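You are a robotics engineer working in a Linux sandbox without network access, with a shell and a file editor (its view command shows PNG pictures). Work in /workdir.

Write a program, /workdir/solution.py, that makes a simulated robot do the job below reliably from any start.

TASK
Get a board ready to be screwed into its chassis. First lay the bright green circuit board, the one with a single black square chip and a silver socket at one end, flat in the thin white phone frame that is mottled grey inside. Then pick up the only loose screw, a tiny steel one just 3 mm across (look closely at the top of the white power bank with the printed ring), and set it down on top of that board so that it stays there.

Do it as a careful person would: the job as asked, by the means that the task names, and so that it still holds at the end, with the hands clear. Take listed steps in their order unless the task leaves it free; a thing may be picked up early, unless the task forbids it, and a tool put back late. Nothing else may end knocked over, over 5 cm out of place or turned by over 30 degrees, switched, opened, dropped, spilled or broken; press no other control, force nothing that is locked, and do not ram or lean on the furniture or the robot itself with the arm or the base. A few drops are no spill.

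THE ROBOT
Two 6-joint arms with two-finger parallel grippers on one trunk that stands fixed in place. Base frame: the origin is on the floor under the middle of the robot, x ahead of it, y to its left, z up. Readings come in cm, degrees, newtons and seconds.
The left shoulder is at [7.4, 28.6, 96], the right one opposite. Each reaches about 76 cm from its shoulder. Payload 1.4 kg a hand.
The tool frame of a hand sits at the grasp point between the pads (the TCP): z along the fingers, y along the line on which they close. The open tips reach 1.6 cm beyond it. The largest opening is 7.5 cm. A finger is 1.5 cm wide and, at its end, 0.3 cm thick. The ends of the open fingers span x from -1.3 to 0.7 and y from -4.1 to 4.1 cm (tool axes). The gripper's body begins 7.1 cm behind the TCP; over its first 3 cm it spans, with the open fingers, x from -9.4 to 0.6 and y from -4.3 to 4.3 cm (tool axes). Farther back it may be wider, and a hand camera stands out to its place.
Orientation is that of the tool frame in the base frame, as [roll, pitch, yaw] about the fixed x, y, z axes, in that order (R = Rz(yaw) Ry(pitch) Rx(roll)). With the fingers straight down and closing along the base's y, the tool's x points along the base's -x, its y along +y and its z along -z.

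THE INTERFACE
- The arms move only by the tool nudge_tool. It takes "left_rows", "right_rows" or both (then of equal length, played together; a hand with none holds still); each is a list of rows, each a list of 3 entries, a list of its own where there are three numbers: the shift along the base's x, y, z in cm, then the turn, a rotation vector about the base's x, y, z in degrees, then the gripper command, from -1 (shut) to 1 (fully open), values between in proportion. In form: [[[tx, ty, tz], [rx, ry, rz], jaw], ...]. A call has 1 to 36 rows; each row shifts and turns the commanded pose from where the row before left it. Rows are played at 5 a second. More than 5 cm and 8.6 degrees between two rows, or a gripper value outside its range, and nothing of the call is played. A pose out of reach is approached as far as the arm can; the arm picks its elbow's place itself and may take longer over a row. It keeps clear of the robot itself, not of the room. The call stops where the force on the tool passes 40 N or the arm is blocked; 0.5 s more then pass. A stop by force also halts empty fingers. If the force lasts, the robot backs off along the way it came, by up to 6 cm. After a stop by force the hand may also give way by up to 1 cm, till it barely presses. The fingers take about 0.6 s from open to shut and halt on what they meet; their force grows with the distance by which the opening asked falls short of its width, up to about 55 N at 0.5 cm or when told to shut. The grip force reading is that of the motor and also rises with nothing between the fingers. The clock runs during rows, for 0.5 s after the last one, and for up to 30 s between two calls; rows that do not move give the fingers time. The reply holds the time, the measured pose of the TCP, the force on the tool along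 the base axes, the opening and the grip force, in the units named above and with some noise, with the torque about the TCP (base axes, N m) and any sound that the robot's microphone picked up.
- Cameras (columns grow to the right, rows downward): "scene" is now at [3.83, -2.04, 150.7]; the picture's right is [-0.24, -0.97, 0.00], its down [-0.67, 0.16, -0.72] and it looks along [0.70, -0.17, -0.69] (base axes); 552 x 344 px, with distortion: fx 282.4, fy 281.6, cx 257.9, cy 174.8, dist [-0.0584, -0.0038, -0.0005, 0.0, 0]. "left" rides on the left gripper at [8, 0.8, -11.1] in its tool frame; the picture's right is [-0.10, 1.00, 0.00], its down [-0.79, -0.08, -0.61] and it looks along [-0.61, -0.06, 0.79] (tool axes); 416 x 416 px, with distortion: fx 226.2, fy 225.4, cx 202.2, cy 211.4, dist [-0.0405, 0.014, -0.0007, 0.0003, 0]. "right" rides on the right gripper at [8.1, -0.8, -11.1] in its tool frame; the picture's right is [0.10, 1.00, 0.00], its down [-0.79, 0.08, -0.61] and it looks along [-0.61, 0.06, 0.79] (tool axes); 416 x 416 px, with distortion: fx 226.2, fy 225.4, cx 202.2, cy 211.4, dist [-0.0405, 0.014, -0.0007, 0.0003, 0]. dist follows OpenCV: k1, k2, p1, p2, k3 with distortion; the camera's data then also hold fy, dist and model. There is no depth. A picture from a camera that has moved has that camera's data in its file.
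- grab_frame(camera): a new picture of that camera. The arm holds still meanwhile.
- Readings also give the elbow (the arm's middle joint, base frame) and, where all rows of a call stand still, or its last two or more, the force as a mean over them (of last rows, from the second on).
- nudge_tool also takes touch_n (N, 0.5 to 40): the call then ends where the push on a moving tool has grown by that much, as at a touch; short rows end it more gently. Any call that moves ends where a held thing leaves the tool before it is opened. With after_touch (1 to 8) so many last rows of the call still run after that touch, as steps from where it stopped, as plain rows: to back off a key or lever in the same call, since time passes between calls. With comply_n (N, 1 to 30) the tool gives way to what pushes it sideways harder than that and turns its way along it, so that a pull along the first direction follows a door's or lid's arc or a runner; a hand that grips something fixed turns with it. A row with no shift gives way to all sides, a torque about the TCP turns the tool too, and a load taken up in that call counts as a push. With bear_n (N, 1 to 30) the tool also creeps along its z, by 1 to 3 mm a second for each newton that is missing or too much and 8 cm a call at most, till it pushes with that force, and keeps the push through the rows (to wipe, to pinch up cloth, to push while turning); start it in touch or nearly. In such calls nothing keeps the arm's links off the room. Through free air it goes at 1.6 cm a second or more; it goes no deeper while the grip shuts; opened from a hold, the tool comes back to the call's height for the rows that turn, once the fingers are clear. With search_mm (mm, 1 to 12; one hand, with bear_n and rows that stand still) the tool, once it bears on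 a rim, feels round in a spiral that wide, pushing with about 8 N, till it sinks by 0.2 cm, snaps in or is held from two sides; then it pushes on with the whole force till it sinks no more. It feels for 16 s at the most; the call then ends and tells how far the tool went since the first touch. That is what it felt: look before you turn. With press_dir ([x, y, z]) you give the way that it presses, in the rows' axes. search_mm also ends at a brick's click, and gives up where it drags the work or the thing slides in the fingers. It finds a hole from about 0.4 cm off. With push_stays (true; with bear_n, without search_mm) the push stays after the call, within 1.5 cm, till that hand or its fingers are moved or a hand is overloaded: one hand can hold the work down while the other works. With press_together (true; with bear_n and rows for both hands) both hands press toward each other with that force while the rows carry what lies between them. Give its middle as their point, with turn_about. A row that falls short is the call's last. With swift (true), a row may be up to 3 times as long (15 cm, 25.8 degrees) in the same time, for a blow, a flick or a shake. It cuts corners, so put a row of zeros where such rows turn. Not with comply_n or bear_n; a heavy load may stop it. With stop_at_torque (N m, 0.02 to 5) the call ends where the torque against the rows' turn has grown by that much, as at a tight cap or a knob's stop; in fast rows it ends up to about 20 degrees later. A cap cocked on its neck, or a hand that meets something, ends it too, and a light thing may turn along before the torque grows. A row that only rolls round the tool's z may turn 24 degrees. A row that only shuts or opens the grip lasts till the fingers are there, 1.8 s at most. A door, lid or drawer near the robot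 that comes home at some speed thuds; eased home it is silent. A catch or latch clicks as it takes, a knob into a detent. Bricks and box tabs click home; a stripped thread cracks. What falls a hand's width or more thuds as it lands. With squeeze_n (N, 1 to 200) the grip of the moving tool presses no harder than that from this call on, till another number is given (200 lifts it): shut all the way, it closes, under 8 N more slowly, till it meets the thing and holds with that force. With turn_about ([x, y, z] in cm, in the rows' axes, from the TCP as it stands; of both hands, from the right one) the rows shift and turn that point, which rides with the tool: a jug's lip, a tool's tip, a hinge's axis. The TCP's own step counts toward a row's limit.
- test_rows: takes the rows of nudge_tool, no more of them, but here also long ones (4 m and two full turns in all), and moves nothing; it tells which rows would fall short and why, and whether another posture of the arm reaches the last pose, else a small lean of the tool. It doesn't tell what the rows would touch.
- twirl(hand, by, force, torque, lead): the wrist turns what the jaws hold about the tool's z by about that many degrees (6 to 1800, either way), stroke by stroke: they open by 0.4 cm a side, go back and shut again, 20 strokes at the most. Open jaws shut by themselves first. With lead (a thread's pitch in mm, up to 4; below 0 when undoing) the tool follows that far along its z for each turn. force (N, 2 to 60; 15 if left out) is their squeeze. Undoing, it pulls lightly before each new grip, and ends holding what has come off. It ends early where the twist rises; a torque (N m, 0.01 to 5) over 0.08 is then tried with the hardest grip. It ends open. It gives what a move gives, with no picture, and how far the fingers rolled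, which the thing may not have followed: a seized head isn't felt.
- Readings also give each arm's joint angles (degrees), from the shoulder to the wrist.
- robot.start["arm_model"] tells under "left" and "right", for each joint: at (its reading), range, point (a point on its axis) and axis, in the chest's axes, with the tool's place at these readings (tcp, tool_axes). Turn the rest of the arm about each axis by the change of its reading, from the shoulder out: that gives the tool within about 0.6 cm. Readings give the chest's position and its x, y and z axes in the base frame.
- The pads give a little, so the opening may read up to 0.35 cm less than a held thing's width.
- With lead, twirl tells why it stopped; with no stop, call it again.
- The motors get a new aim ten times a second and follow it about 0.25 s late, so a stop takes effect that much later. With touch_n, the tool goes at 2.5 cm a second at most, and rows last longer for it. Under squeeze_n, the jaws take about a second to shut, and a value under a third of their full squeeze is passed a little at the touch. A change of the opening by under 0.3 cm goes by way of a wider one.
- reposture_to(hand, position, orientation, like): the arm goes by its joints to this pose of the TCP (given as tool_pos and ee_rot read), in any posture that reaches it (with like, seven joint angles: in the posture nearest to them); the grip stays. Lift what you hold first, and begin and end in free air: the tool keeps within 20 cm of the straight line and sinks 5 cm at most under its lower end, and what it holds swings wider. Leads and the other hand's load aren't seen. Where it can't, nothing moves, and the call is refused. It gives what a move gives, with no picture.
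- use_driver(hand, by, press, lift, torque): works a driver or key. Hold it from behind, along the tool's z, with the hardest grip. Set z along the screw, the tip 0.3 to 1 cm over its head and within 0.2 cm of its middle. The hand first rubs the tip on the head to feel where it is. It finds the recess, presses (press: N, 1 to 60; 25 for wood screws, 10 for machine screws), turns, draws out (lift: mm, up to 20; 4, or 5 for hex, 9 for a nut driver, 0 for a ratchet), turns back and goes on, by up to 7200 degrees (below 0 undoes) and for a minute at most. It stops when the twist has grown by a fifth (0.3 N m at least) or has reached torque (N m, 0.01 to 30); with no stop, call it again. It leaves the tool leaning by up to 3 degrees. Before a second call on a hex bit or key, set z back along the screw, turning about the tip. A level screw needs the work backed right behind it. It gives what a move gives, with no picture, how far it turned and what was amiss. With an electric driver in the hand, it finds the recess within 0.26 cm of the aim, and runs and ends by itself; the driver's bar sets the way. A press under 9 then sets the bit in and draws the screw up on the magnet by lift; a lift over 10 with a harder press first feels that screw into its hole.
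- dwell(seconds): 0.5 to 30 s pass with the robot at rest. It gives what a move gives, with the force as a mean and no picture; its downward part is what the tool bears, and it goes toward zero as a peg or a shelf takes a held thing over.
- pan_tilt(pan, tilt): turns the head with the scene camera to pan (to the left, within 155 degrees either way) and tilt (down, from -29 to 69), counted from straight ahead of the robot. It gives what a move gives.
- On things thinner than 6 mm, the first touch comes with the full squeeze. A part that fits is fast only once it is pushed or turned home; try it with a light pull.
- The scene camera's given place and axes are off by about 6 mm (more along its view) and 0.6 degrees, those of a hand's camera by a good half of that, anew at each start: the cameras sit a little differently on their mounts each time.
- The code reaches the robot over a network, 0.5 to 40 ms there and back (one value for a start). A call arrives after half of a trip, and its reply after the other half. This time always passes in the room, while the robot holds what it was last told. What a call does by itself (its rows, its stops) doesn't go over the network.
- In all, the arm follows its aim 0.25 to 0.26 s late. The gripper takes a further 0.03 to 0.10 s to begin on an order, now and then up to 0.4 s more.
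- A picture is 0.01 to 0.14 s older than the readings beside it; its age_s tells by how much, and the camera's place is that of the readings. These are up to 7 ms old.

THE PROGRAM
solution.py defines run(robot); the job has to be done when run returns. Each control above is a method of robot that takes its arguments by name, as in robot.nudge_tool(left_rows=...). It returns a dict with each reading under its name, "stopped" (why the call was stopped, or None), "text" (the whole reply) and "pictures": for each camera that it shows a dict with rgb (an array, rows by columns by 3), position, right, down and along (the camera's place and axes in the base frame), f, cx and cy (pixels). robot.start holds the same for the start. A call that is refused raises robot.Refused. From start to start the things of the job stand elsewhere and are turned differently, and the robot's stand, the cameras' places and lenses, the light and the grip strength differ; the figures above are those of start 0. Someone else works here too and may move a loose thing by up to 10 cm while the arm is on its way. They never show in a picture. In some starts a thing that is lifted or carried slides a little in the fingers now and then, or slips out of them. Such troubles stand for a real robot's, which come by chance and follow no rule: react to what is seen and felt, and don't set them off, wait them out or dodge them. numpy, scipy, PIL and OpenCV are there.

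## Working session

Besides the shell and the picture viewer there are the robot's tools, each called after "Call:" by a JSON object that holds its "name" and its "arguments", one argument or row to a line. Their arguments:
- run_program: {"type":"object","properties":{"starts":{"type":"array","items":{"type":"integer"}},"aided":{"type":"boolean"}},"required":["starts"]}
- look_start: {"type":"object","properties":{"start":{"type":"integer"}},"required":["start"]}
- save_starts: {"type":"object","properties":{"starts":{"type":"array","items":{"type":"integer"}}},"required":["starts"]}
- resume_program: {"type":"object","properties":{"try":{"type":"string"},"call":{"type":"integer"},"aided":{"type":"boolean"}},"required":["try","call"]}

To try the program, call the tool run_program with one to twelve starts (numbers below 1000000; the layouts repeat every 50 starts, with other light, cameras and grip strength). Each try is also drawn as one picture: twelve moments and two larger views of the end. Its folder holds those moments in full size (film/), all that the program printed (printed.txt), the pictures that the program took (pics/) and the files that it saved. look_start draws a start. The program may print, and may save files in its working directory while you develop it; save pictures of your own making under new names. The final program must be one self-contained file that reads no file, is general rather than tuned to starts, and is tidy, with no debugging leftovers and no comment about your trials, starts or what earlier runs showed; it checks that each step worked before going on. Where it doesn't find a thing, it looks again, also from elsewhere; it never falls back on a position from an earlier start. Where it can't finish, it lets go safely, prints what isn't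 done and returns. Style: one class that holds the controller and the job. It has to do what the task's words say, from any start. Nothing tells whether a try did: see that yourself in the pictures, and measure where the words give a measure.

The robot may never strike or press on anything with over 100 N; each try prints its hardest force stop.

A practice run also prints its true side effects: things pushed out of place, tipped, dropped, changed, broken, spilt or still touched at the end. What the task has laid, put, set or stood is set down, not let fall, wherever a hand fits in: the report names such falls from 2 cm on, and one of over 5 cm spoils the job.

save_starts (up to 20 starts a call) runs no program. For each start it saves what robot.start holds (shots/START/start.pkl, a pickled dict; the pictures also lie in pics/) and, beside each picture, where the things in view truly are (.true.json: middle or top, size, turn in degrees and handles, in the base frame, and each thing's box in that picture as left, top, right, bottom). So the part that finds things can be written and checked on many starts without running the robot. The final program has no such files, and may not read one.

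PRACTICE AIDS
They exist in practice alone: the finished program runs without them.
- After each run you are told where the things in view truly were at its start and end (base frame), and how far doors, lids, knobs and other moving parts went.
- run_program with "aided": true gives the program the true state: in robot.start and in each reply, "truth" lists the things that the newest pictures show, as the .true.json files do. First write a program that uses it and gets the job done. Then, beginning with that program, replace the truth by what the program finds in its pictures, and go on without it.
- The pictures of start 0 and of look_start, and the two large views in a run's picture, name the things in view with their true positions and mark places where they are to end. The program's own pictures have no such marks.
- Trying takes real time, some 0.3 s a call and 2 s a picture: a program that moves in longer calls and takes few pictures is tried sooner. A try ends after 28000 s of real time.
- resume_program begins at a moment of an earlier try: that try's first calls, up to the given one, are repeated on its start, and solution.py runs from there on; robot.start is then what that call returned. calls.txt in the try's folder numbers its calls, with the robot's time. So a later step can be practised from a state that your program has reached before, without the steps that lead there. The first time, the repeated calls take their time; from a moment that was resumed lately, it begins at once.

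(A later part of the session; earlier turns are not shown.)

```bash
cd /workdir && cat src/f_screw.py src/g_job.py
```

```text
    # ------------------------------------------------------------------ seeing the screw

    def chart(self, view, place, length, width):
        """A picture redrawn as seen from straight above, on a level patch around a pose."""
        x, y = np.meshgrid(np.arange(-length / 2, length / 2, CELL), np.arange(-width / 2, width / 2, CELL))
        points = apply(place, np.stack([x, y, 0 * x], -1))
        pixels = self.project(view, points).astype(np.float32)
        rgb = cv2.remap(view.rgb, pixels, None, cv2.INTER_CUBIC).clip(0)
        red, green, blue = np.log(rgb + 20).transpose(2, 0, 1)
        return SimpleNamespace(points=points, rgb=rgb, red=red, green=green, blue=blue,
                               known=self.sample(view.free, pixels) > 0.99)

    @staticmethod
    def marks(image, known, fine=0.09, coarse=0.4):
        """What stands out from its surroundings at about the screw's size."""
        sharp, soft = (blur(image * known, sigma) / (blur(known, sigma) + 1e-6) for sigma in (fine, coarse))
        return (sharp - soft) * known

    @staticmethod
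    def middle_of_peak(points, score):
        near = np.linalg.norm(points - points[np.unravel_index(score.argmax(), score.shape)], axis=-1) < 0.5
        return np.average(points[near], axis=0, weights=(score[near] - 0.4 * score.max()).clip(0))

    def specks_on_bank(self, view):
        """How like the screw each spot is: darker than the case but warmer than its print, or a flaw in the display."""
        bank = self.places[BANK.name]
        chart = self.chart(view, raised(bank, BANK.height + SCREW.height / 2), BANK.length + 1, BANK.width + 1)
        known = chart.known & (distance_outside(BANK, bank, chart.points) < 0)
        for button in apply(bank, BUTTON.feet):
            known &= np.linalg.norm(chart.points - button, axis=-1) > 0.65
        require(known.mean() > 0.1, "the power bank is out of view")
        shade = blur(chart.green * known, 0.1)
        black = known & (blur(chart.green, 0.15) < np.median(shade[known]) - 1.3)
        dim = chart.green * known < grow(shade, 0.75) - 0.45
        white = ~grow(~known | black | (blur(dim, 0.4) > 0.35), 0.25)
        warm, dark = self.marks(chart.red - chart.blue, white), -self.marks(chart.green, white)
        score = warm - dark * (warm * dark).sum() / (dark * dark).sum()
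        score = score / (1.48 * np.median(np.abs(score[white]))) * np.clip(dark / 0.15, 0, 1)
        score = score - 0.6 * around(score, 0.75).clip(0)
        level = np.where(grow(~known, 0.3), 1, chart.rgb.mean(-1) / np.median(chart.rgb[white]))
        flaw = np.abs(blur(level - median_filter(level, (round(0.85 / CELL), 1)), 0.08))
        strip = cv2.erode(black.astype(np.uint8), np.ones((round(1.5 / CELL), round(0.4 / CELL))))
        display = (cv2.dilate(strip, np.ones((round(2.1 / CELL), round(1.6 / CELL)))) > 0) & ~grow(~known, 0.65)
        return chart.points, np.where(display, 70 * flaw, score)

    def specks_on_bench(self, view, centre, radius):
        """How like the screw each spot is: greyer than the plain brown wood all round it."""
        chart = self.chart(view, pose((*centre[:2], BENCH_HEIGHT + SCREW.height / 4)), 2 * radius, 2 * radius)
        clear, rays = ~grow(~chart.known, 0.5), view.camera[:3, 3] - chart.points
        for thing, share in itertools.product((BANK, FRAME), (0, 0.5, 1)):
            crossings = chart.points + rays * share * thing.height / rays[..., 2:]
            clear &= distance_outside(thing, self.places[thing.name], crossings) > 0.3
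        require(clear.mean() > 0.1, "the bench is out of view")
        warm, grey = blur(chart.red - chart.blue, 0.15), blur(chart.blue - 0.8 * chart.red, 0.1)
        foreign = (np.abs(warm / np.median(warm[clear]) - 1) > 0.5) & clear
        plain = clear & (around(foreign, 0.75) == 0) & (blur(foreign, 1.0) < 0.1)
        plain &= np.abs(chart.points - centre)[..., :2].max(-1) < radius - 0.7
        return chart.points, 90 * (grey - around(grey, 0.6)) * plain

    def specks_on_board(self):
        """How like the screw each spot of the board is: greyer than before, above all where the screw was last."""
        images, known = [], True
        for view in (self.bare_view, self.board_view):
            chart = self.chart(view, raised(view.board, BOARD.height), BOARD.length, BOARD.width)
            known &= chart.known & (distance_outside(BOARD, view.board, chart.points) < -0.25)
            images.append(chart.blue - 0.8 * chart.green)
        before, after = (self.marks(image, known, 0.11, 0.6) for image in images)
        warp = np.eye(2, 3, dtype=np.float32)
        with suppress(cv2.error):
            warp = cv2.findTransformECC(after, before, warp, cv2.MOTION_AFFINE)[1]
        before = cv2.warpAffine(before, warp, before.shape[::-1], flags=cv2.INTER_LINEAR | cv2.WARP_INVERSE_MAP)
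        weight = 90 + 45 * np.exp(-np.linalg.norm((chart.points - self.screw)[..., :2], axis=-1) ** 2 / 4)
        return chart.points, weight * (after - 1.3 * grow(before, 0.1).clip(0)) * ~grow(~known, 0.1)

    def orient(self, view, *things):
        """Correct a view by those of these things that it shows well enough."""
        for thing in things:
            with suppress(RuntimeError):
                self.spot(view, thing, radius=0)
        return view

    def search_bank(self, along):
        bank = self.places[BANK.name]
        hand, facing = self.nearer_hand(bank[:3, 3]), wrap(yaw_of(bank) - 90, 180)
        self.inspect(hand, BANK, facing, 18)
        ahead = apply(pose(self.places[BANK.name][:3, 3], (0, 0, facing)), (5, along, BANK.height + 3))
        self.travel(hand, resting_pose(ahead, facing + 2 * along, 34))
        return BANK, *self.specks_on_bank(self.orient(self.look(hand), BANK))

    def search_board(self, _):
        require(self.board_is_seated(), "the board has left its seat")
        return BOARD, *self.specks_on_board()

    def search_bench(self, point):
        hand = self.nearer_hand(point)
        self.park(other_hand(hand))
        self.travel(hand, self.viewpoint(hand, point))
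        return None, *self.specks_on_bench(self.orient(self.look(hand), BANK, FRAME), point, 7.5)

    def find_screw(self):
        """Search outward from where the screw was last, till a speck leaves no doubt; else take the likeliest."""
        def gap(thing, point):
            return distance_outside(thing, self.places[thing.name], point)

        last = self.screw if self.bare_view else self.places[BANK.name][:3, 3]
        searches = [(gap(BANK, last) + abs(along) / 10, self.search_bank, along) for along in (0, -5, 5)]
        if self.bare_view:
            searches.append((gap(FRAME, last), self.search_board, None))
        for step in itertools.product(range(-33, 34, 11), repeat=2):
            point = np.r_[last[:2] + step, BENCH_HEIGHT]
            if min(np.hypot(*step), gap(BANK, point) + 5, gap(FRAME, point) + 5) < 16:
                searches.append((np.hypot(*step) + 1, self.search_bench, point))
        best, found = 6, None
        for _, search, where in sorted(searches, key=lambda entry: entry[0]):
            with suppress(RuntimeError):
                support, points, score = search(where)
                for miss in self.misses:
                    score = score * np.where(np.linalg.norm((points - miss)[..., :2], axis=-1) < 0.7, 0.8, 1)
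                if score.max() > best:
                    best, found = score.max(), (self.middle_of_peak(points, score), support)
            if best > 9:
                break
        require(found, "the screw is nowhere to be seen")
        point, self.support = found
        self.screw = np.r_[point[:2], BENCH_HEIGHT + (self.support.height if self.support else 0)]

    def sight_screw(self, view, touching):
        """Find the screw again close to its last place.

        Fingers that touch the surface tell its true height; where their shadow hides the screw, its last place holds.
        """
        if self.support:
            points, score = self.specks_on_bank(self.orient(view, BANK))
        else:
            points, score = self.specks_on_bench(self.orient(view, BANK, FRAME), self.screw, 5)
        distance = np.linalg.norm((points - self.screw)[..., :2], axis=-1)
        score = score * (0.5 + 0.5 * np.exp(-distance ** 2 / 0.8)) * (distance < (1.5 if touching else 3.5))
        require(touching or score.max() > 4, "the screw is no longer where it was")
        if score.max() > (6 if touching else 4):
            self.screw = np.r_[self.middle_of_peak(points, score)[:2], self.screw[2]]
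        ray = (view.camera[:3, 3] - self.screw) * [1, 1, 0] / (view.camera[2, 3] - self.screw[2])
        return self.screw + touching * ray * (apply(view.hand, TIP_CORNERS)[:, 2].min() - self.screw[2])

    # ------------------------------------------------------------------ moving the screw

    def crowding(self, target, opening):
        """How far fingers with this opening intrude on the things that stand up around their tips."""
        edges = apply(target, [(x - slope * rise, side * (opening / 2 + 0.45), -rise)
                               for x, slope in ((-0.5, 0.75), (0.7, 0))
                               for side in np.linspace(-1, 1, 7) for rise in np.arange(0, 3.1, 0.5)])
        obstacles = [(thing, self.places[thing.name]) for thing in (BANK, FRAME)
                     if distance_outside(thing, self.places[thing.name], target[:3, 3]) > 0]
        obstacles += [(BUTTON, self.places[BANK.name] @ pose(foot)) for foot in BUTTON.feet]
        obstacles += [(SOCKET, self.places[BOARD.name] @ pose(SOCKET.foot))]
        gap = min(np.maximum(distance_outside(thing, place, edges), edges[:, 2] - place[2, 3] - thing.height).min()
                  for thing, place in obstacles)
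        return max(0, 0.4 - gap)

    def stance(self, hand, point, opening, least_lean=8):
        """The easiest way for the fingertips to rest around a point, and its cost."""
        best = SimpleNamespace(cost=np.inf, lean=np.inf)
        if not self.reaches(hand, resting_pose(point, self.bearing(hand, point), STEEPEST_LEAN), 3):
            return best
        for cost, turn, lean in sorted((0.3 * lean + abs(turn) / 10, turn, lean) for turn in range(-90, 91, 15)
                                       for lean in range(least_lean, STEEPEST_LEAN, 2)):
            yaw = self.bearing(hand, point) + turn
            target = resting_pose(point, yaw, lean)
            cost += 40 * self.crowding(target, opening)
            if cost < best.cost:
                cost += self.strain(hand, target, 3)
                if cost < best.cost:
                    best = SimpleNamespace(cost=cost, yaw=yaw, lean=lean)
        return best

    def relay_spot(self):
        """A free spot on the bench beyond the bank's end, in the bank's axes, that both hands reach with ease."""
        def awkwardness(spot):
            point = apply(self.places[BANK.name], spot)
            gap = min(distance_outside(thing, self.places[thing.name], point) for thing in (BANK, FRAME))
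            return max(self.stretch(hand, point) for hand in HANDS) + 10 * max(0, 4 - gap)

        return min(itertools.product(range(-22, 23, 2), range(-6, 7, 2), [0]), key=awkwardness)

    def plan_screw(self):
        """The hand that takes the screw and where it puts it: on the board, or on the bench for the other hand.

        Fingers that lean far tend to flick the screw away, so a hand that would have to lets the other bring it.
        """
        leans = {hand: self.stance(hand, self.screw, SCREW.opening).lean for hand in HANDS}
        plans = []
        for hand, (spot, cost) in itertools.product(HANDS, SCREW_SPOTS.items()):
            put = self.stance(hand, apply(self.places[BOARD.name], (*spot, BOARD.height)), SCREW.parting)
            plans.append((cost + put.cost + 12 * (leans[hand] > 20), hand, (*spot, BOARD.height), put.lean))
        cost, hand, spot, lean = min(plans)
        require(cost < np.inf, "the board is out of reach")
        if leans[hand] > max(20, leans[other_hand(hand)] + 8):
            return other_hand(hand), BANK, self.relay_spot(), 0
        return hand, BOARD, spot, lean

    def pick_screw(self, hand, least_lean):
        """Close in by sight till the fingertips rest close on either side of the screw, and grip it."""
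        def sight(touching=False):
            return resting_pose(self.sight_screw(self.look(hand), touching), stance.yaw, stance.lean)

        self.park(other_hand(hand))
        if self.support:
            self.inspect(hand, self.support)
        stance = self.stance(hand, self.screw, SCREW.opening, least_lean)
        require(stance.cost < np.inf, "the screw is out of reach")
        self.misses.append(self.screw)
        self.set_jaw(hand, SCREW.opening)
        target = self.approach(hand, resting_pose(self.screw, stance.yaw, stance.lean), (3,), sight)
        require(self.crowding(target, SCREW.opening) < 0.8, "the fingers have no room around the screw")
        for _ in range(3):
            target = self.land(hand, target, (0.18, 0.2), 1.6, lambda: sight(True))
            self.set_jaw(hand, 0.9)
            self.stay_down(hand)
            if self.is_over(hand, target, (0.22, 0.25)):
                self.grasp(hand, SCREW)
                self.misses.pop()
                return stance.lean
            self.lift(hand, POISE_HEIGHT)
            self.set_jaw(hand, SCREW.opening)
        require(False, "the fingers keep creeping away from the screw")

    def holds_shank(self, hand):
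        """Whether the fingers have a firm hold on the screw's shank, as they can only while it stands on its head."""
        width, force = self.grip_reading(hand)
        return width < SCREW.width / 2 and (width > PAD_GIVE or force > 30)

    def put_screw(self, hand, thing, spot, least_lean):
        """Carry the screw low over the bench, set the fingertips down on a spot in a thing's axes and let go.

        The fingertips creep outward as they come to bear, so they aim a little short.
        """
        def target():
            ahead = pose(apply(self.places[thing.name], spot), (0, 0, stance.yaw))
            return resting_pose(apply(ahead, (-CREEP, 0, 0)), stance.yaw, stance.lean)

        def sight():
            with suppress(RuntimeError):
                self.spot(self.look(hand), landmark, radius)
            require(self.holds(hand), "the screw has slipped from the fingers")
            return target()

        landmark, radius = (FRAME, 13) if thing is BOARD else (thing, 0)
        stance = self.stance(hand, apply(self.places[thing.name], spot), SCREW.parting, least_lean)
        require(stance.cost < np.inf, "the place for the screw is out of reach")
        try:
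            self.rise(hand)
            self.land(hand, self.approach(hand, target(), (2.5,), sight), (1.0, 1.0), 1.6)
        except RuntimeError:
            if not self.holds(hand):
                self.screw, self.support = self.where(hand)[:3, 3], landmark
            raise
        self.screw, self.support = self.where(hand)[:3, 3], landmark
        self.release(hand)

    def stand_screw_up(self):
        """Turn a screw that lies on its side onto its head by leaning the hand, one way and the other by turns."""
        self.find_screw()
        hand = self.nearer_hand(self.screw)
        before, after = (STEEPEST_LEAN - 3, 0) if sum(self.poor_grips) % 2 else (0, STEEPEST_LEAN - 1)
        self.pick_screw(hand, before)
        self.put_screw(hand, BANK, self.relay_spot(), after)

    def move_screw(self):
        """Carry the screw on once the grip is good; two poor grips in a row tell that it lies on its side."""
        hand, thing, spot, lean = self.plan_screw()
        if thing is BOARD and hand != self.board_view.name:
            self.inspect(hand, FRAME)
        self.bare_view = self.bare_view or self.board_view
        lean = self.pick_screw(hand, max(SHANK_LEAN, lean - 32))
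        self.poor_grips.append(not self.holds_shank(hand))
        if self.poor_grips[-1] and sum(self.poor_grips) + len(self.troubles) < 10:
            self.release(hand)
            if sum(self.poor_grips[-2:]) == 2:
                self.stand_screw_up()
        else:
            self.put_screw(hand, thing, spot, lean - 4)

    def set_screw(self):
        for _ in range(14):
            self.find_screw()
            if self.support is BOARD:
                return
            self.move_screw()
        require(False, "the screw keeps ending up elsewhere")

    # ------------------------------------------------------------------ the job

    def get_ready(self):
        """Learn how each camera sits and what each gripper reads when it is shut on nothing."""
        for hand, arm in self.arms.items():
            self.calibrate_mount(hand, self.robot.start["pictures"][hand])
            self.set_jaw(hand, 0, squeeze_n=SCREW.squeeze)
            arm.shut_opening, arm.shut_force = self.state[hand + "_opening"], self.state[hand + "_finger_force"]
            self.set_jaw(hand, WIDEST_OPENING)

    def let_go(self):
        """Put whatever a hand still holds back where it was taken from, and lift the hands off the work."""
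        for hand, arm in self.arms.items():
            self.rise(hand)
            if self.holds(hand):
                self.travel(hand, self.above(hand, arm.taken_at, 3))
                self.land(hand, arm.taken_at, (1.5, 1.5), 0.1)
                self.release(hand)
            arm.load = None

    def withdraw(self):
        self.let_go()
        for hand in HANDS:
            self.park(hand)

    def attempt(self, steps, tries):
        """Carry out steps in order, starting afresh whenever a check fails; tells how many are done."""
        for _ in range(tries):
            done = 0
            try:
                self.let_go()
                for step in steps:
                    step()
                    done += 1
                break
            except (RuntimeError, self.robot.Refused) as trouble:
                print(f"Trouble: {trouble}.")
                self.troubles.append(str(trouble))
                if self.troubles.count(str(trouble)) > 5:
                    break
        return done

    def run(self):
        self.attempt([self.get_ready], 3)
        done = self.attempt([self.lay_board, self.set_screw], 20)
        for part in ("the board isn't laid in the frame", "the screw isn't set on the board")[done:]:
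            print(f"Not done: {part}.")
        self.attempt([self.withdraw], 3)
```

```bash
cd /workdir && cat src/c_vis.py src/d_find.py
```

```text
    # ------------------------------------------------------------------ pictures

    @staticmethod
    def camera_pose(picture):
        axes = np.array([picture["right"], picture["down"], picture["along"]]).T
        return pose(picture["position"], turn_of(axes))

    @staticmethod
    def project(view, points):
        local = apply(inverse(view.camera), points)
        x, y = (local[..., i] / np.maximum(local[..., 2], 1e-3) for i in (0, 1))
        x, y = np.clip(x, -1.6, 1.6), np.clip(y, -1.6, 1.6)
        lens, r2 = view.lens, x * x + y * y
        k1, k2, p1, p2, k3 = lens["dist"]
        radial = 1 + r2 * (k1 + r2 * (k2 + r2 * k3))
        return np.stack([lens["cx"] + lens["f"] * (x * radial + 2 * p1 * x * y + p2 * (r2 + 2 * x * x)),
                         lens["cy"] + lens["fy"] * (y * radial + p1 * (r2 + 2 * y * y) + 2 * p2 * x * y)], -1)

    @staticmethod
    def sample(image, pixels, mode="constant"):
        return map_coordinates(image, [pixels[..., 1], pixels[..., 0]], order=1, mode=mode)

    def view_of(self, camera, picture):
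        """A picture with its camera's true pose and the pixels that the hand itself leaves free."""
        rgb = picture["rgb"].astype(np.float32)
        view = SimpleNamespace(name=camera, lens=picture, rgb=rgb, camera=self.camera_pose(picture),
                               free=np.ones(rgb.shape[:2], np.float32))
        view.pivot = view.camera[:3, 3]
        smooth = cv2.GaussianBlur(rgb, (0, 0), 0.8)
        view.green = np.clip((smooth[..., 1] - smooth[..., ::2].max(-1)) / (0.12 * smooth[..., 1] + 3), 0, 1)
        view.brown = cv2.dilate((smooth[..., 0] - smooth[..., 2]) / (smooth[..., 0] + 15), np.ones((3, 3)))
        if camera in HANDS:
            arm = self.arms[camera]
            view.hand = self.as_true(camera, view.camera @ inverse(arm.mount))
            view.camera = view.hand @ pose(arm.mount_shift) @ arm.mount
            view.pivot = view.hand[:3, 3]
            for finger in self.finger_outlines(camera):
                self.hide(view, apply(view.hand, finger), 2)
            rack = [[0.6, y, z] for z, ys in ((-6.3, (-7, 0, 7)), (-11, (7, 0, -7))) for y in ys]
            self.hide(view, apply(view.hand, rack), 2)
        return view

    def look(self, camera):
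        return self.view_of(camera, self.robot.grab_frame(camera=camera)["pictures"][camera])

    def hide(self, view, polygon, margin):
        pixels = [np.round(self.project(view, polygon)).astype(np.int32)]
        cv2.fillPoly(view.free, pixels, 0)
        cv2.polylines(view.free, pixels, True, 0, 2 * margin + 1)

    def finger_outlines(self, hand):
        finger = FINGER + [0, self.state[hand + "_opening"] / 2, 0]
        return finger, finger * [1, -1, 1]

    def find_edges(self, view, points, directions, strength, reach):
        """Across each point of an outline, the subpixel place where strength(profile) peaks."""
        pixels = self.project(view, points)
        along = self.project(view, points + 0.01 * directions) - pixels
        normals = along[:, ::-1] * [1, -1] / (np.linalg.norm(along, axis=1, keepdims=True) + 1e-12)
        steps = np.arange(-reach - 1, reach + 1.01, 0.25)
        lines = pixels[:, None] + normals[:, None] * steps[:, None]
        profile = np.stack([self.sample(view.rgb[..., i], lines) for i in range(3)], -1)
        jump = strength(profile[:, :-8], profile[:, 8:], np.stack([lines[:, :-8], lines[:, 8:]]))
        steps = steps[4:-4]
        peak = jump.max(1)
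        weight = np.clip(jump - peak[:, None] / 2, 0, None) * (np.abs(steps - steps[jump.argmax(1), None]) < 2.5)
        offsets = (weight * steps).sum(1) / (weight.sum(1) + 1e-9)
        return pixels + normals * offsets[:, None], normals, peak

    def calibrate_mount(self, hand, picture):
        """Find how the camera sits on the hand from where it sees the open fingers."""
        arm = self.arms[hand]
        points, directions = [], []
        for finger in self.finger_outlines(hand):
            for a, b in zip(finger[:-1], finger[1:]):
                for share in np.arange(0.1, 1, 0.2):
                    points.append(a + share * (b - a))
                    directions.append(b - a)
        points, directions = np.array(points), np.array(directions)
        view = SimpleNamespace(lens=picture, rgb=cv2.GaussianBlur(picture["rgb"].astype(np.float32), (0, 0), 0.7))

        def contrast(inner, outer, _):
            change = inner - outer
            return np.hypot(change.mean(-1), 2.5 * (change[..., 0] - change[..., 2]))

        def misses(shift):
            view.camera = pose(shift) @ arm.mount
            return ((self.project(view, points) - edges) * normals).sum(1)[peak > 14]

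        best = np.inf
        for across in ((0, 0, 0), (0.4, 0, 0.3), (-0.4, 0, -0.3), (0, 0.4, 0), (0, -0.4, 0)):
            shift = np.array(across, float)
            for reach in (8, 5, 3, 3):
                view.camera = pose(shift) @ arm.mount
                edges, normals, peak = self.find_edges(view, points, directions, contrast, reach)
                shift = least_squares(lambda s: np.r_[misses(s), s], shift, loss="cauchy", f_scale=0.5).x
            cost = -np.exp(-misses(shift) ** 2).sum()
            if cost < best:
                best, arm.mount_shift = cost, shift

    @staticmethod
    def rim_of(thing, height=0.0):
        corners = np.array([[1, 1], [-1, 1], [-1, -1], [1, -1]]) * [thing.length / 2, thing.width / 2]
        return np.c_[corners, np.full(4, height)]

    def fit_outline(self, view, thing, guess, slack=(2.0, 0.5), reaches=(8, 4, 2, 2)):
        """Fit a thing's pose to its outline; slack is how far its tilt and height may differ from the guess."""
        corners = self.rim_of(thing)
        points, directions = [], []
        for a, b in zip(corners, np.roll(corners, -1, 0)):
            length = np.linalg.norm(b - a)
            for distance in np.linspace(thing.corner, length - thing.corner, 24):
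                points.append(a + (b - a) * distance / length)
                directions.append((b - a) / length)
        points, directions = np.array(points), np.array(directions)
        inside = self.project(view, apply(guess, 0.6 * points + [0, 0, thing.height]))
        green = np.median(self.sample(view.rgb[..., 1], inside, "nearest"))
        tint = np.percentile(self.sample(view.brown, inside, "nearest"), 35)

        def step_out(outer, inner, lines):
            if thing is BOARD:
                jump = (inner - outer) @ [-1, 1, 0] / (0.07 * green + 3)
            else:
                wood = np.percentile(outer[..., 0], 20, axis=1, keepdims=True)
                jump = (inner - outer) @ [-0.6, 0, 1] / (0.1 * wood + 2)
                jump = jump * (self.sample(view.brown, 1.5 * lines[0] - 0.5 * lines[1]) > tint + 0.09)
                white = inner.min(-1)
                rim = (white - outer.min(-1)) / 10 * (white / white.max(1, keepdims=True).clip(1)) ** 5
                jump = np.where(faces_camera[:, None] & (reach < 9), rim, jump)
            return np.where((self.sample(view.free, lines) > 0.99).all(0), jump, 0)

        def moved(change):
            return pose(change[3:]) @ about(view.pivot, change[:3]) @ guess

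        def misses(change):
            return ((self.project(view, apply(moved(change), points)) - edges) * normals).sum(1)

        change = np.zeros(6)
        for reach in reaches:
            eye = apply(inverse(moved(change)), view.camera[:3, 3])
            faces_camera = np.cross(eye - points, directions)[:, 2] > 0
            points[:, 2] = np.where(faces_camera & (thing is BOARD), 0, thing.height)
            edges, normals, peak = self.find_edges(view, apply(moved(change), points),
                                                   directions @ moved(change)[:3, :3].T, step_out, reach)
            found = peak > 1
            if found.sum() < 12:
                return None
            prior = 0.8 / np.array([slack[0], slack[0], 60, 30, 30, slack[1]])
            fit = least_squares(lambda c: np.r_[misses(c)[found], c * prior], change,
                                loss="soft_l1" if reach > 2 else "cauchy", f_scale=0.5)
            change = fit.x
        pixels = self.project(view, apply(moved(change), points))
        visible = self.sample(cv2.erode(view.free, np.ones((5, 5))), pixels) > 0.99
        if thing is not BOARD:
            visible &= self.sample(view.green, pixels) < 0.9
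        good = found & visible & (np.abs(misses(change)) < 1.0)
        return SimpleNamespace(pose=moved(change), support=good.sum() / max(visible.sum(), 1), seen=good.mean(),
                               sides=good.reshape(4, -1).sum(1), edges=edges[good],
                               strain=np.abs(change[[0, 1, 5]] / [slack[0], slack[0], slack[1]]).max())

    def guess_places(self, view, thing, centre, radius, base, count=4):
        """The likeliest poses of a thing, from a picture redrawn as seen from straight above."""
        cell = 0.35
        steps = np.arange(-radius - thing.length / 2, radius + thing.length / 2, cell)
        x, y = np.meshgrid(centre[0] + steps, centre[1] + steps)
        pixels = self.project(view, np.stack([x, y, np.full_like(x, base + thing.height / 2)], -1))
        known = self.sample(view.free, pixels) > 0.99
        if known.sum() < 100:
            return []
        rgb = np.stack([self.sample(view.rgb[..., i], pixels) for i in range(3)], -1)
        alike = self.sample(view.green, pixels)
        if thing is not BOARD:
            wood = np.percentile(rgb[..., 2][known], 35)
            pale = np.clip((rgb.min(-1) / (wood + 1) - 1.25) / 0.6, 0, 1)
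            alike = np.maximum(pale, alike) if thing is FRAME else pale
        evidence = np.where(known, alike - 0.5, 0).astype(np.float32)
        span = np.arange(-int(thing.length * 0.6 / cell) - 3, int(thing.length * 0.6 / cell) + 4) * cell
        u, v = np.meshgrid(span, span)
        yaws, scores = np.arange(0, 180, 6), []
        for yaw in np.radians(yaws):
            outside = np.maximum(np.abs(u * np.cos(yaw) + v * np.sin(yaw)) - thing.length / 2,
                                 np.abs(v * np.cos(yaw) - u * np.sin(yaw)) - thing.width / 2)
            inner, ring = outside < -0.2, (outside > 0.3) & (outside < 1.5)
            kernel = (inner / inner.sum() - ring / ring.sum()).astype(np.float32)
            scores.append(cv2.filter2D(evidence, -1, kernel, borderType=cv2.BORDER_CONSTANT))
        score, yaw = np.max(scores, 0), yaws[np.argmax(scores, 0)]
        score[np.hypot(x - centre[0], y - centre[1]) > radius] = 0
        guesses = []
        while len(guesses) < count and score.max() > 0.3:
            best = np.unravel_index(score.argmax(), score.shape)
            guesses.append((score[best], pose((x[best], y[best], base), (0, 0, yaw[best]))))
            score[np.hypot(x - x[best], y - y[best]) < 4] = 0
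        return guesses

    # ------------------------------------------------------------------ finding things

    def survey(self):
        """With both hands out of the way, note where the head camera sees the three things."""
        for hand in HANDS:
            self.park(hand)
        self.places.pop(BOARD.name, None)
        for pan, tilt in ((-4, 54), (-25, 60), (18, 60), (-4, 42)):
            self.state = self.robot.pan_tilt(pan=pan, tilt=tilt)
            view = self.look("scene")
            for thing in (BANK, FRAME, BOARD):
                ranked = []
                for score, guess in self.guess_places(view, thing, (52, -4), 42, BENCH_HEIGHT):
                    view.pivot = guess[:3, 3]
                    fit = self.fit_outline(view, thing, guess, (0.3, 0.3), (3, 2, 2))
                    if score > 0.6 and fit and fit.support > 0.78 and (fit.strain < 15 or thing is BOARD):
                        ranked.append((score + fit.support - fit.strain / 200, guess[:3, 3], yaw_of(fit.pose)))
                if ranked:
                    _, position, yaw = max(ranked, key=lambda entry: entry[0])
                    self.places[thing.name] = pose(position, (0, 0, yaw))
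                    if thing is BOARD:
                        self.places[BOARD.name] = self.socket_ahead(view, self.places[BOARD.name])
                    if thing is BANK:
                        self.hide(view, apply(self.places[BANK.name], self.rim_of(BANK, 1.0)), 0)
            missing = [thing.name for thing in (BANK, FRAME, BOARD) if thing.name not in self.places]
            if not missing:
                return
        require(False, "not found on the bench: " + ", ".join(missing))

    def best_fit(self, view, thing, guess, slack, radius=13.0):
        """The best fit of a thing's outline at or around a guess, facing the same way, or None."""
        others = self.guess_places(view, thing, guess[:2, 3], radius, guess[2, 3], 2) if radius else []
        rival = FRAME if thing is BANK else BANK
        guesses = [guess] + [other for _, other in others
                             if distance_outside(rival, self.places[rival.name], other[:3, 3]) > 0]
        fits = [self.fit_outline(view, thing, each, slack, reaches)
                for each in guesses for reaches in ((5, 3, 2, 2), (24, 14, 8, 5, 3, 2))]

        def credible(fit):
            if np.linalg.norm((fit.pose - guess)[:3, 3]) < 0.7 and fit.strain < 1.5:
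                return fit.support > 0.5 and fit.seen > 0.2
            return fit.support > 0.75 and fit.seen > 0.3 and fit.strain < 4 and (fit.sides > 4).sum() >= 3

        fits = [fit for fit in fits if fit and credible(fit)]
        for fit in fits:
            fit.pose = fit.pose @ pose(turn=(0, 0, 180 * (fit.pose[:3, 0] @ guess[:3, 0] < 0)))
        return max(fits, key=lambda fit: fit.seen + fit.support - 0.03 * fit.strain, default=None)

    def spot(self, view, thing, radius=13.0):
        """Find a flat-lying thing in a hand's picture, and learn from it how the hand truly stands."""
        arm = self.arms[view.name]
        last = self.places[thing.name]
        known = any(np.linalg.norm(place - view.pivot) < 10 for place, _ in arm.errors)
        fit = self.best_fit(view, thing, raised(last, BENCH_HEIGHT - last[2, 3]),
                            (1.5, 0.5) if known else (4.0, 1.2), radius)
        require(fit, f"the {view.name} hand's camera doesn't find the {thing.name}")
        tilt = np.degrees(np.cross(fit.pose[:3, 2], [0, 0, 1]))
        levelling = about(view.pivot, tilt)
        sag = BENCH_HEIGHT - (levelling @ fit.pose)[2, 3]
        levelling = raised(levelling, sag)
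        error = self.error_near(view.name, view.pivot) + np.r_[tilt, sag]
        view.camera, view.hand = levelling @ view.camera, levelling @ view.hand
        view.pivot = view.hand[:3, 3]
        arm.errors = [entry for entry in arm.errors if np.linalg.norm(entry[0] - view.pivot) > 9]
        arm.errors.append((view.pivot, error))
        place = levelling @ fit.pose
        self.shift_thing(thing, pose(place[:3, 3], (0, 0, yaw_of(place))))
        return self.places[thing.name]

    def shift_thing(self, thing, place):
        """Note a thing's new place; what lies on it goes along."""
        last = self.places[thing.name]
        if thing is self.support:
            self.screw = apply(place @ inverse(last), self.screw)
        if thing is FRAME and distance_outside(FRAME, last, self.places[BOARD.name][:3, 3]) < 0:
            self.places[BOARD.name] = place @ inverse(last) @ self.places[BOARD.name]
        self.places[thing.name] = place

    def viewpoint(self, hand, point, yaw=None, least_lean=18):
        """A pose within reach that has the point well in view, a little way ahead of the fingers."""
        bearing = self.bearing(hand, point)
        for facing in (bearing if yaw is None else yaw, bearing):
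            for lean in range(least_lean, 52, 4):
                target = hand_pose(point, facing, lean) @ pose((-1.5, 0, -8))
                if self.reaches(hand, target, 7):
                    return target
        require(False, f"the {hand} hand can't get a view there")

    def inspect(self, hand, thing, yaw=None, least_lean=14):
        """Take a good look at a thing from above, moving again if it isn't where it was thought to be."""
        self.park(other_hand(hand))
        for turn in (0, 0, 25, -25):
            point = np.r_[self.places[thing.name][:2, 3], BENCH_HEIGHT + thing.height]
            facing = (self.bearing(hand, point) if yaw is None else yaw) + turn
            self.travel(hand, self.viewpoint(hand, point, facing, least_lean))
            view = self.look(hand)
            with suppress(RuntimeError):
                if np.linalg.norm(self.spot(view, thing)[:2, 3] - point[:2]) < 2.5:
                    return view
        require(False, f"the {hand} hand's camera doesn't find the {thing.name}")
```

```bash
cd /workdir && cat src/e_board.py src/dev.py build.sh /tmp/t5.py /tmp/t18.py tools/ed.py; ls tools
```

```text
    # ------------------------------------------------------------------ the board

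    def socket_ahead(self, view, board):
        """The board's pose, turned so that its x axis points from the black chip to the socket."""
        patch = np.array(CHIP) + list(itertools.product(np.linspace(-0.5, 0.5, 5), np.linspace(-0.5, 0.5, 5), [0]))
        return min([board, board @ pose(turn=(0, 0, 180))],
                   key=lambda end: np.median(self.sample(view.rgb[..., 1], self.project(view, apply(end, patch)))))

    def board_grips(self):
        """The ways to hold the board, by its long edges or by its socket, with the hand's pose in its axes."""
        def grip(hand, width, cost):
            cost += 0.3 * lean + 0.12 * max(0, lean - 30) ** 2
            return SimpleNamespace(name=BOARD.name, squeeze=15, pose=hand, width=width, parting=width + 1.4, cost=cost)

        for lean, yaw in itertools.product(range(6, 43, 6), (0, 180)):
            yield grip(resting_pose(SOCKET.foot, yaw + 90, lean), SOCKET.length, 0)
            yield grip(resting_pose(SOCKET.foot, yaw, lean), SOCKET.width, 12)
            for along in (0, -3):
                hand = pose(turn=(0, 0, yaw)) @ resting_pose((along, 0, 0), 0, lean)
                tips = apply(self.places[BOARD.name] @ hand, [[0, -3.9, 0], [0, 3.9, 0]])
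                if all(distance_outside(other, self.places[other.name], tips).min() > 1 for other in (FRAME, BANK)):
                    yield grip(hand, BOARD.width, abs(along))

    def seat(self, flip, along, roll=0, pitch=0):
        """The board's pose in the frame; if tilted, it stands on one edge there, ready to be laid down."""
        flat = self.places[FRAME.name] @ pose((0, 0, FRAME.height), (0, 0, flip)) @ pose((along, 0, 0))
        edge = (np.sign(pitch) * BOARD.length / 2, -np.sign(roll) * BOARD.width / 2, 0)
        return flat @ about(edge, (roll, pitch, 0))

    def strain(self, hand, target, margin):
        """How awkward a pose is: more so with a stretched elbow, infinitely when out of reach."""
        angles = self.solve(hand, self.as_read(hand, target), margin)
        if angles is None or -target[2, 2] < np.cos(np.radians(STEEPEST_LEAN)):
            return np.inf
        return 0.5 * max(0, 50 - angles[2])

    def easiest_seat(self, hand, grip, margin, worst=np.inf):
        """The cost and the terms of the flattest, most central seat that the hand reaches with this grip."""
        tilts = {(roll, 0) for roll in range(-24, 25, 4)} | {(0, pitch) for pitch in range(-12, 13, 4)}
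        options = sorted((abs(roll) + 1.3 * abs(pitch) + 3 * abs(along), flip, along, roll, pitch)
                         for flip in (0, 180) for along in (0, -1.2, 1.2) for roll, pitch in tilts)
        best = None
        for cost, *terms in options:
            if cost < worst:
                cost += self.strain(hand, self.seat(*terms) @ grip, margin)
                if cost < worst:
                    worst, best = cost, terms
        return worst, best

    def plan_board(self, hands):
        """Choose the hand and the grip that both pick the board up and lay it in the frame."""
        best, plan = 80, None
        for grip, hand in itertools.product(sorted(self.board_grips(), key=lambda grip: grip.cost), hands):
            if grip.cost < best:
                cost = grip.cost + self.strain(hand, self.places[BOARD.name] @ grip.pose, 4)
                rest, terms = self.easiest_seat(hand, grip.pose, 5, best - cost)
                if terms:
                    best, plan = cost + rest, (hand, grip)
        require(plan, "no grip both picks the board up and reaches the frame")
        return plan

    def sight_board(self, view):
        """The loose board's pose; where it touches the frame, it need not lie level."""
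        board = self.places[BOARD.name]
        points = list(itertools.product(np.linspace(-4.5, 4.5, 7), np.linspace(-3, 3, 5), [0]))
        if distance_outside(FRAME, self.places[FRAME.name], apply(board, points)).min() > 0.8:
            return self.spot(view, BOARD)
        fit = self.best_fit(view, BOARD, board, (6.0, 0.5))
        require(fit, f"the {view.name} hand's camera doesn't find the board at the frame")
        self.places[BOARD.name] = fit.pose
        return fit.pose

    def pick_board(self, hand, grip):
        """Close in on the board by sight till the fingers straddle the right spot, and lift it."""
        def sight():
            return self.sight_board(self.look(hand)) @ grip.pose

        self.set_jaw(hand, min(grip.width + 2.2, WIDEST_OPENING))
        target = self.approach(hand, self.places[BOARD.name] @ grip.pose, (7, 3), sight)
        self.land(hand, target, (0.7 if grip.width == BOARD.width else 0.35, 0.6), 0.5, sight)
        self.grasp(hand, grip)
        self.rise(hand)

    def held_board(self, view, grip):
        """The grip, put right for any slide that the camera sees; a droop evens out as the board is set down."""
        fit = self.best_fit(view, BOARD, view.hand @ inverse(grip), (6.0, 0.4), 0)
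        require(self.holds(view.name), "the board is no longer in the hand")
        seen = inverse(fit.pose) @ view.hand if fit else grip
        if seen[2, 3] < grip[2, 3] - 0.15:
            return grip
        return pose((seen - grip)[:3, 3]) @ about(grip[:3, 3], (0, 0, yaw_of(seen @ inverse(grip)))) @ grip

    def seating_pose(self, hand, grip):
        """The hand's pose that seats the board, and the pose in which the board then lies."""
        terms = self.easiest_seat(hand, grip, 3)[1]
        require(terms, "the frame is out of reach with this grip")
        return self.seat(*terms) @ grip, self.seat(*terms[:2])

    def sight_seat(self, hand, grip):
        """Look at the frame from where the hand will hold the board, which then hides it."""
        def sight():
            self.spot(self.look(hand), FRAME)
            return self.seating_pose(hand, grip)[0]

        self.approach(hand, self.seating_pose(hand, grip)[0], (7, 3), sight)
        self.lift(hand, 4)

    def confirm_frame(self, view):
        """Make sure that the frame is still under the board, unless it has turned up there after such a doubt."""
        place = self.places[FRAME.name]
        fit = self.best_fit(view, FRAME, place, (1.5, 0.5), 0)
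        witnesses = self.doubted_places + ([fit.pose] if fit else [])
        if all(np.linalg.norm((witness - place)[:2, 3]) > 2 for witness in witnesses):
            self.doubted_places.append(place)
            require(False, "the frame is no longer where it was")

    def place_board(self, hand, grip):
        """Carry the board over the frame, see how it sits in the fingers, set it down and let go."""
        self.travel(hand, self.above(hand, self.seating_pose(hand, grip)[0], 2.5))
        view = self.look(hand)
        self.confirm_frame(view)
        target, self.places[BOARD.name] = self.seating_pose(hand, self.held_board(view, grip))
        self.land(hand, target, (0.3, 0.3), 0.05)
        self.release(hand)

    def board_is_seated(self):
        """Whether the board lies flat on the frame's floor and within its outline."""
        centre = self.places[BOARD.name][:3, 3]
        if distance_outside(FRAME, self.places[FRAME.name], centre) > 0.5:
            return False
        view = self.inspect(self.bare_view.name if self.bare_view else self.nearer_hand(centre), FRAME)
        board, eye = self.sight_board(view), view.camera[:3, 3]
        ray = board[:3, 3] - eye
        board[:3, 3] = eye + ray * (BENCH_HEIGHT + FRAME.height - eye[2]) / ray[2]
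        self.board_view, view.board = view, board
        overhang = distance_outside(FRAME, self.places[FRAME.name], apply(board, self.rim_of(BOARD))).max()
        allowed = 0.5 if self.bare_view or len(self.troubles) > 3 else 0.15
        return overhang < allowed and board[2, 2] > np.cos(np.radians(4))

    def lay_board(self):
        self.survey()
        if not self.board_is_seated():
            hand = self.plan_board(HANDS)[0]
            self.inspect(hand, FRAME)
            grip = self.plan_board([hand])[1]
            self.sight_seat(hand, grip.pose)
            self.pick_board(hand, grip)
            self.place_board(hand, grip.pose)
            require(self.board_is_seated(), "the board doesn't lie flat within the frame")



import pickle,builtins,copy,traceback,time
_out=open('out.txt','w')
def print(*a): builtins.print(*a,file=_out,flush=True)
np.set_printoptions(precision=2,suppress=True,linewidth=200)
class Dev(Job):
    log=[]; truth={}
    def say(s,h,tag=''):
        L=s.state; a=s.arms[h]; r=s.reading(h); w=s.where(h)
        print('   ',tag,h[0],'true',w[:3,3],'lag',(r-a.aim)[:3,3],np.round(turn_of(r@inverse(a.aim)),1),'F',L.get(h+'_mean force',L[h+'_ft_force']),'op',L[h+'_opening'],L[h+'_finger_force'],L['stopped'] or '',L['clock'])
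    def look(s,c):
        r=s.robot.grab_frame(camera=c); s.truth={t['name']:t for t in r.get('truth',[])}
        arms={h:copy.deepcopy(vars(a)) for h,a in s.arms.items()}
        s.log.append(dict(cam=c,pic=r['pictures'][c],state={k:v for k,v in s.state.items() if k not in('pictures','text')},truth=s.truth,arms=arms,places=dict(s.places),screw=s.screw,support=s.support and s.support.name))
        print('  look#%d'%(len(s.log)-1),c,'t=%.0f'%s.state['clock'],' '.join('%s%s/%s/%s'%(n.split()[-1],t['centre'],t.get('yaw'),t.get('tilt')) for n,t in s.truth.items() if n in('charging board','tiny loose screw')))
        return s.view_of(c,r['pictures'][c])
    def spot(s,view,thing,*a,**k):
        f=super().spot(view,thing,*a,**k); p=s.places[thing.name]
        print('    spot',thing.name,p[:3,3],'%.1f'%yaw_of(p),'err',s.error_near(view.name,view.pivot),'q',s.joint_angles(view.name))
        return f
    def survey(s,*a):
        super().survey(*a); print('survey',{k:(v[:3,3],round(yaw_of(v))) for k,v in s.places.items()})
    def plan_board(s,*a):
        t=time.process_time(); p=super().plan_board(*a); g=p[1].pose; print('plan',p[0],'w',p[1].width,g[:3,3],'face %.0f lean %.0f'%(np.degrees(np.arctan2(-g[0,1],g[1,1])),np.degrees(np.arccos(-g[2,2]))),'%.1fs'%(time.process_time()-t)); return p
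    def easiest_seat(s,h,g,m,*a):
        r=super().easiest_seat(h,g,m,*a)
        if not a: print('    seat',r,'grip',g[:3,3],turn_of(g@pose(turn=(0,180,0))))
        return r
    def land(s,h,T,*a,**k):
        a=list(a)
        if len(a)>2:
            sg=a[2]
            def sg2():
                nonlocal T
                T=sg(); print('    sighted miss',apply(inverse(T),s.where(h)[:3,3])); return T
            a[2]=sg2
        r=super().land(h,T,*a,**k); w=s.where(h); s.say(h,'landed miss %s %s'%((w-T)[:3,3],np.round(turn_of(w@inverse(T)),1))); return r
    def touch_down(s,h,floor):
        s.say(h,'poised'); s.trace=[]; 
        try: super().touch_down(h,floor)
        finally: print('    trace z-floor/aim-floor',' '.join('%.2f/%.2f'%(z-floor,a-floor) for z,a in s.trace)); s.trace=None
        s.say(h,'down')
    trace=None
    def board_is_seated(s):
        r=super().board_is_seated(); m=inverse(s.places['frame'])@s.places['board']; print('    seated',r,m[:3,3],yaw_of(m)); return r
    def play(s,h,*a,**k):
        try: super().play(h,*a,**k)
        finally:
            if s.trace is not None: s.trace.append((s.reading(h)[2,3],s.arms[h].aim[2,3]))
            x=[l for l in s.state['text'].splitlines() if not l.startswith(('left_','right_','clock','chest','head','left joints','right joints','truth'))]
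            x=[l for l in x if not l.startswith('stops so far')]
            if x: print('    TEXT',str(x)[:300])
    def set_jaw(s,h,o,**k):
        super().set_jaw(h,o,**k); s.say(h,'jaw %.1f'%o)
    def plan_screw(s):
        t=time.process_time(); p=super().plan_screw(); print('PLAN',p[0],p[1].name,p[2:],'%.1fs'%(time.process_time()-t)); return p
    def find_screw(s):
        super().find_screw(); print('FOUND',s.screw,s.support and s.support.name)
    def peaks(s,tag,r):
        P,S=r; S=S.copy(); o=[]
        for k in range(3):
            i=np.unravel_index(S.argmax(),S.shape); o.append('%.1f@%s'%(S[i],np.round(P[i][:2],1))); S[np.linalg.norm(P-P[i],axis=-1)<.8]=0
        print('    specks',tag,*o); return r
    def specks_on_bank(s,*a): return s.peaks('bank',super().specks_on_bank(*a))
    def specks_on_bench(s,*a): return s.peaks('wood',super().specks_on_bench(*a))
    def specks_on_board(s): return s.peaks('board',super().specks_on_board())
    def pick_screw(s,h,l):
        r=super().pick_screw(h,l); s.say(h,'PICKED lean %d'%r); return r
    def stand_screw_up(s):
        print('STANDUP',sum(s.poor_grips)); super().stand_screw_up()
    def dump(s): pickle.dump(s.log,open('log.pkl','wb'))
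def guarded(robot,body,cls=None):
    j=(cls or Dev)(robot)
    try: body(j)
    except Exception: print(traceback.format_exc())
    finally: j.dump()
#!/bin/bash
cd /workdir; cat src/[a-g]_*.py "$@" > solution.py; python3 -m py_compile solution.py
def body(j):
    j.run()
    try:
        P=j.screw if j.screw is not None else j.places['board'][:3,3]; h=j.nearer_hand(P); P=np.r_[P[:2],76.8]
        st=j.stance(h,P,.7); j.travel(h,j.above(h,resting_pose(P,st.yaw,st.lean),1.8)); print('FINAL'); j.look(h); j.park(h)
    except Exception as e: print('no final look',e)
def run(robot): guarded(robot,body)
class Dev4(Dev):
    tilt=None; tossed=False
    def look(s,c):
        v=super().look(c); t=s.truth.get('tiny loose screw')
        if t and t['centre'][2]<78.2 and not s.holds(c if c!='scene' else 'left'):
            if t['tilt']!=s.tilt: print('STATE tilt',t['tilt'])
            s.tilt=t['tilt']
        return v
    def closeup(j,h):
        j.tilt=None; y=j.bearing(h,j.screw); P=apply(pose(j.screw,(0,0,y)),(5,0,0)); P[2]=79.3
        for lean in range(30,48,3):
            T=resting_pose(P,y,lean)
            if j.reaches(h,T): break
        j.travel(h,raised(T,1)); j.look(h)
    def set_screw(j):
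        rng=np.random.default_rng(int(j.places['board'][0,3]*100)+len(j.troubles))
        for k in range(6):
            if j.tossed: break
            j.find_screw(); h=j.nearer_hand(j.screw); j.bare_view=j.bare_view or j.board_view
            if k: j.park(other_hand(h)); j.closeup(h)
            if j.tilt: break
            j.pick_screw(h,8); j.rise(h); P=apply(j.places['power bank'],j.relay_spot())+[2,0,0]
            T=resting_pose(P,j.bearing(h,P)+rng.choice([-70,-35,0,35,70]),53)
            if not j.reaches(h,T): T=resting_pose(P,j.bearing(h,P),53)
            j.travel(h,raised(T,4.2)); j.travel(h,raised(T,3.0)); j.screw,j.support=j.where(h)[:3,3],None; print('TOSS'); j.release(h)
        j.tossed=True; j.troubles=j.troubles if j.poor_grips else []
        super().set_screw()
def body(j):
    j.run()
    try:
        P=j.screw if j.screw is not None else j.places['board'][:3,3]; h=j.nearer_hand(P); P=np.r_[P[:2],76.8]
        st=j.stance(h,P,.7); j.travel(h,j.above(h,resting_pose(P,st.yaw,st.lean),1.8)); print('FINAL'); j.look(h); j.park(h)
    except Exception as e: print('no final look',e)
def run(robot): guarded(robot,body,Dev4)
def sub(p,old,new,n=1):
    s=open(p).read(); assert s.count(old)>=1,(p,old); open(p,'w').write(s.replace(old,new) if n==0 else s.replace(old,new,n))
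def cut(p,a,b,new):
    s=open(p).read(); i=s.index(a); j=s.index(b,i) if b else len(s); open(p,'w').write(s[:i]+new+s[j:])
A,B,C,D,E,F,G=['/workdir/src/'+n for n in ('a_head.py','b_kin.py','c_vis.py','d_find.py','e_board.py','f_screw.py','g_job.py')]
DEV='/workdir/src/dev.py'
base.py
base2.py
close.py
cyc.py
cyc.sh
cyc2.py
cyc3.py
ed.py
evb.py
evw.py
fin.py
finger.npy
held.py
kin.py
lg.py
load.py
mkds.py
mont.py
picks.py
putpos.py
puts.py
res.py
shb.py
shw.py
story.py
summ.py
vis.py
```

```bash
cd /workdir && ls runs | tail -8; ls runs/049*; cat tools/story.py; grep -h "PICKED" runs/04[5-9]*/*/out.txt | awk '{for(i=1;i<=NF;i++) if($i=="op") print $(i+1), $(i+2)}' | sort -n -k1 -k2 | awk '{printf "%s/%s ", $1,$2}'; echo; grep -h "jaw 0.0" runs/049*/*/out.txt | head -20 | awk '{for(i=1;i<=NF;i++) if($i=="op") print $(i+1), $(i+2)}' | tr '\n' ';'
```

```text
049_start70
049_start71
049_start72
049_start73
049_start76
049_start77
049_start80
049_start81
runs/049_start70:
calls.txt
film
film.png
log.pkl
out.txt
pics
printed.txt
solution.py

runs/049_start71:
calls.txt
film
film.png
log.pkl
out.txt
pics
printed.txt
solution.py

runs/049_start72:
calls.txt
film
film.png
log.pkl
out.txt
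pics
printed.txt
solution.py

runs/049_start73:
calls.txt
film
film.png
log.pkl
out.txt
pics
printed.txt
solution.py

runs/049_start76:
calls.txt
film
film.png
log.pkl
out.txt
pics
printed.txt
solution.py

runs/049_start77:
calls.txt
film
film.png
log.pkl
out.txt
pics
printed.txt
solution.py

runs/049_start80:
calls.txt
film
film.png
log.pkl
out.txt
pics
printed.txt
solution.py

runs/049_start81:
calls.txt
film
film.png
log.pkl
out.txt
pics
printed.txt
solution.py
import sys,glob,re
for d in sorted(glob.glob(f'/workdir/runs/{sys.argv[1]}*'),key=lambda d:int(d.split('start')[1])):
    ev=[]; k=0
    for l in open(d+'/out.txt').read().splitlines():
        m=re.search(r'look#(\d+)',l)
        if m: k=m[1]
        if l.startswith('Trouble'): ev.append('!'+re.sub(r'(the |hand |stopped|\(.*\)|; .*)','',l[9:])[:34].strip(' .:'))
        elif l.startswith(('TOSS','STANDUP','Not done','Traceback')): ev.append(l.replace('STANDUP ','UP'))
        elif l.startswith('STATE'): ev.append('t'+l.split()[-1])
        elif l.startswith('FOUND'): v=re.findall(r'-?\d+\.\d*',l); ev.append('#%s %s(%.0f,%.0f)'%(k,l.split()[-1][:2],float(v[0]),float(v[1])))
        elif 'PICKED' in l: ev.append('P%s%s %s/%.0f'%(l.split()[3],l.split()[2],l.split(' op ')[1].split()[0],float(l.split(' op ')[1].split()[1])))
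    print(d[14:],' '.join(ev)[:int(sys.argv[2]) if len(sys.argv)>2 else 1500]); print()
grep: runs/04[5-9]*/*/out.txt: No such file or directory
grep: runs/049*/*/out.txt: No such file or directory
```

```bash
cd /workdir && d=$(ls -d runs/049*/*77*/ | head -1); echo $d; grep -n -E "FOUND|specks bank|Trouble|PICKED|spot power" $d/out.txt | tail -60 | cut -c1-170; cat $d/printed.txt | tail -12 | cut -c1-400
```

```text
ls: cannot access 'runs/049*/*77*/': No such file or directory
grep: /out.txt: No such file or directory
cat: /printed.txt: No such file or directory
```

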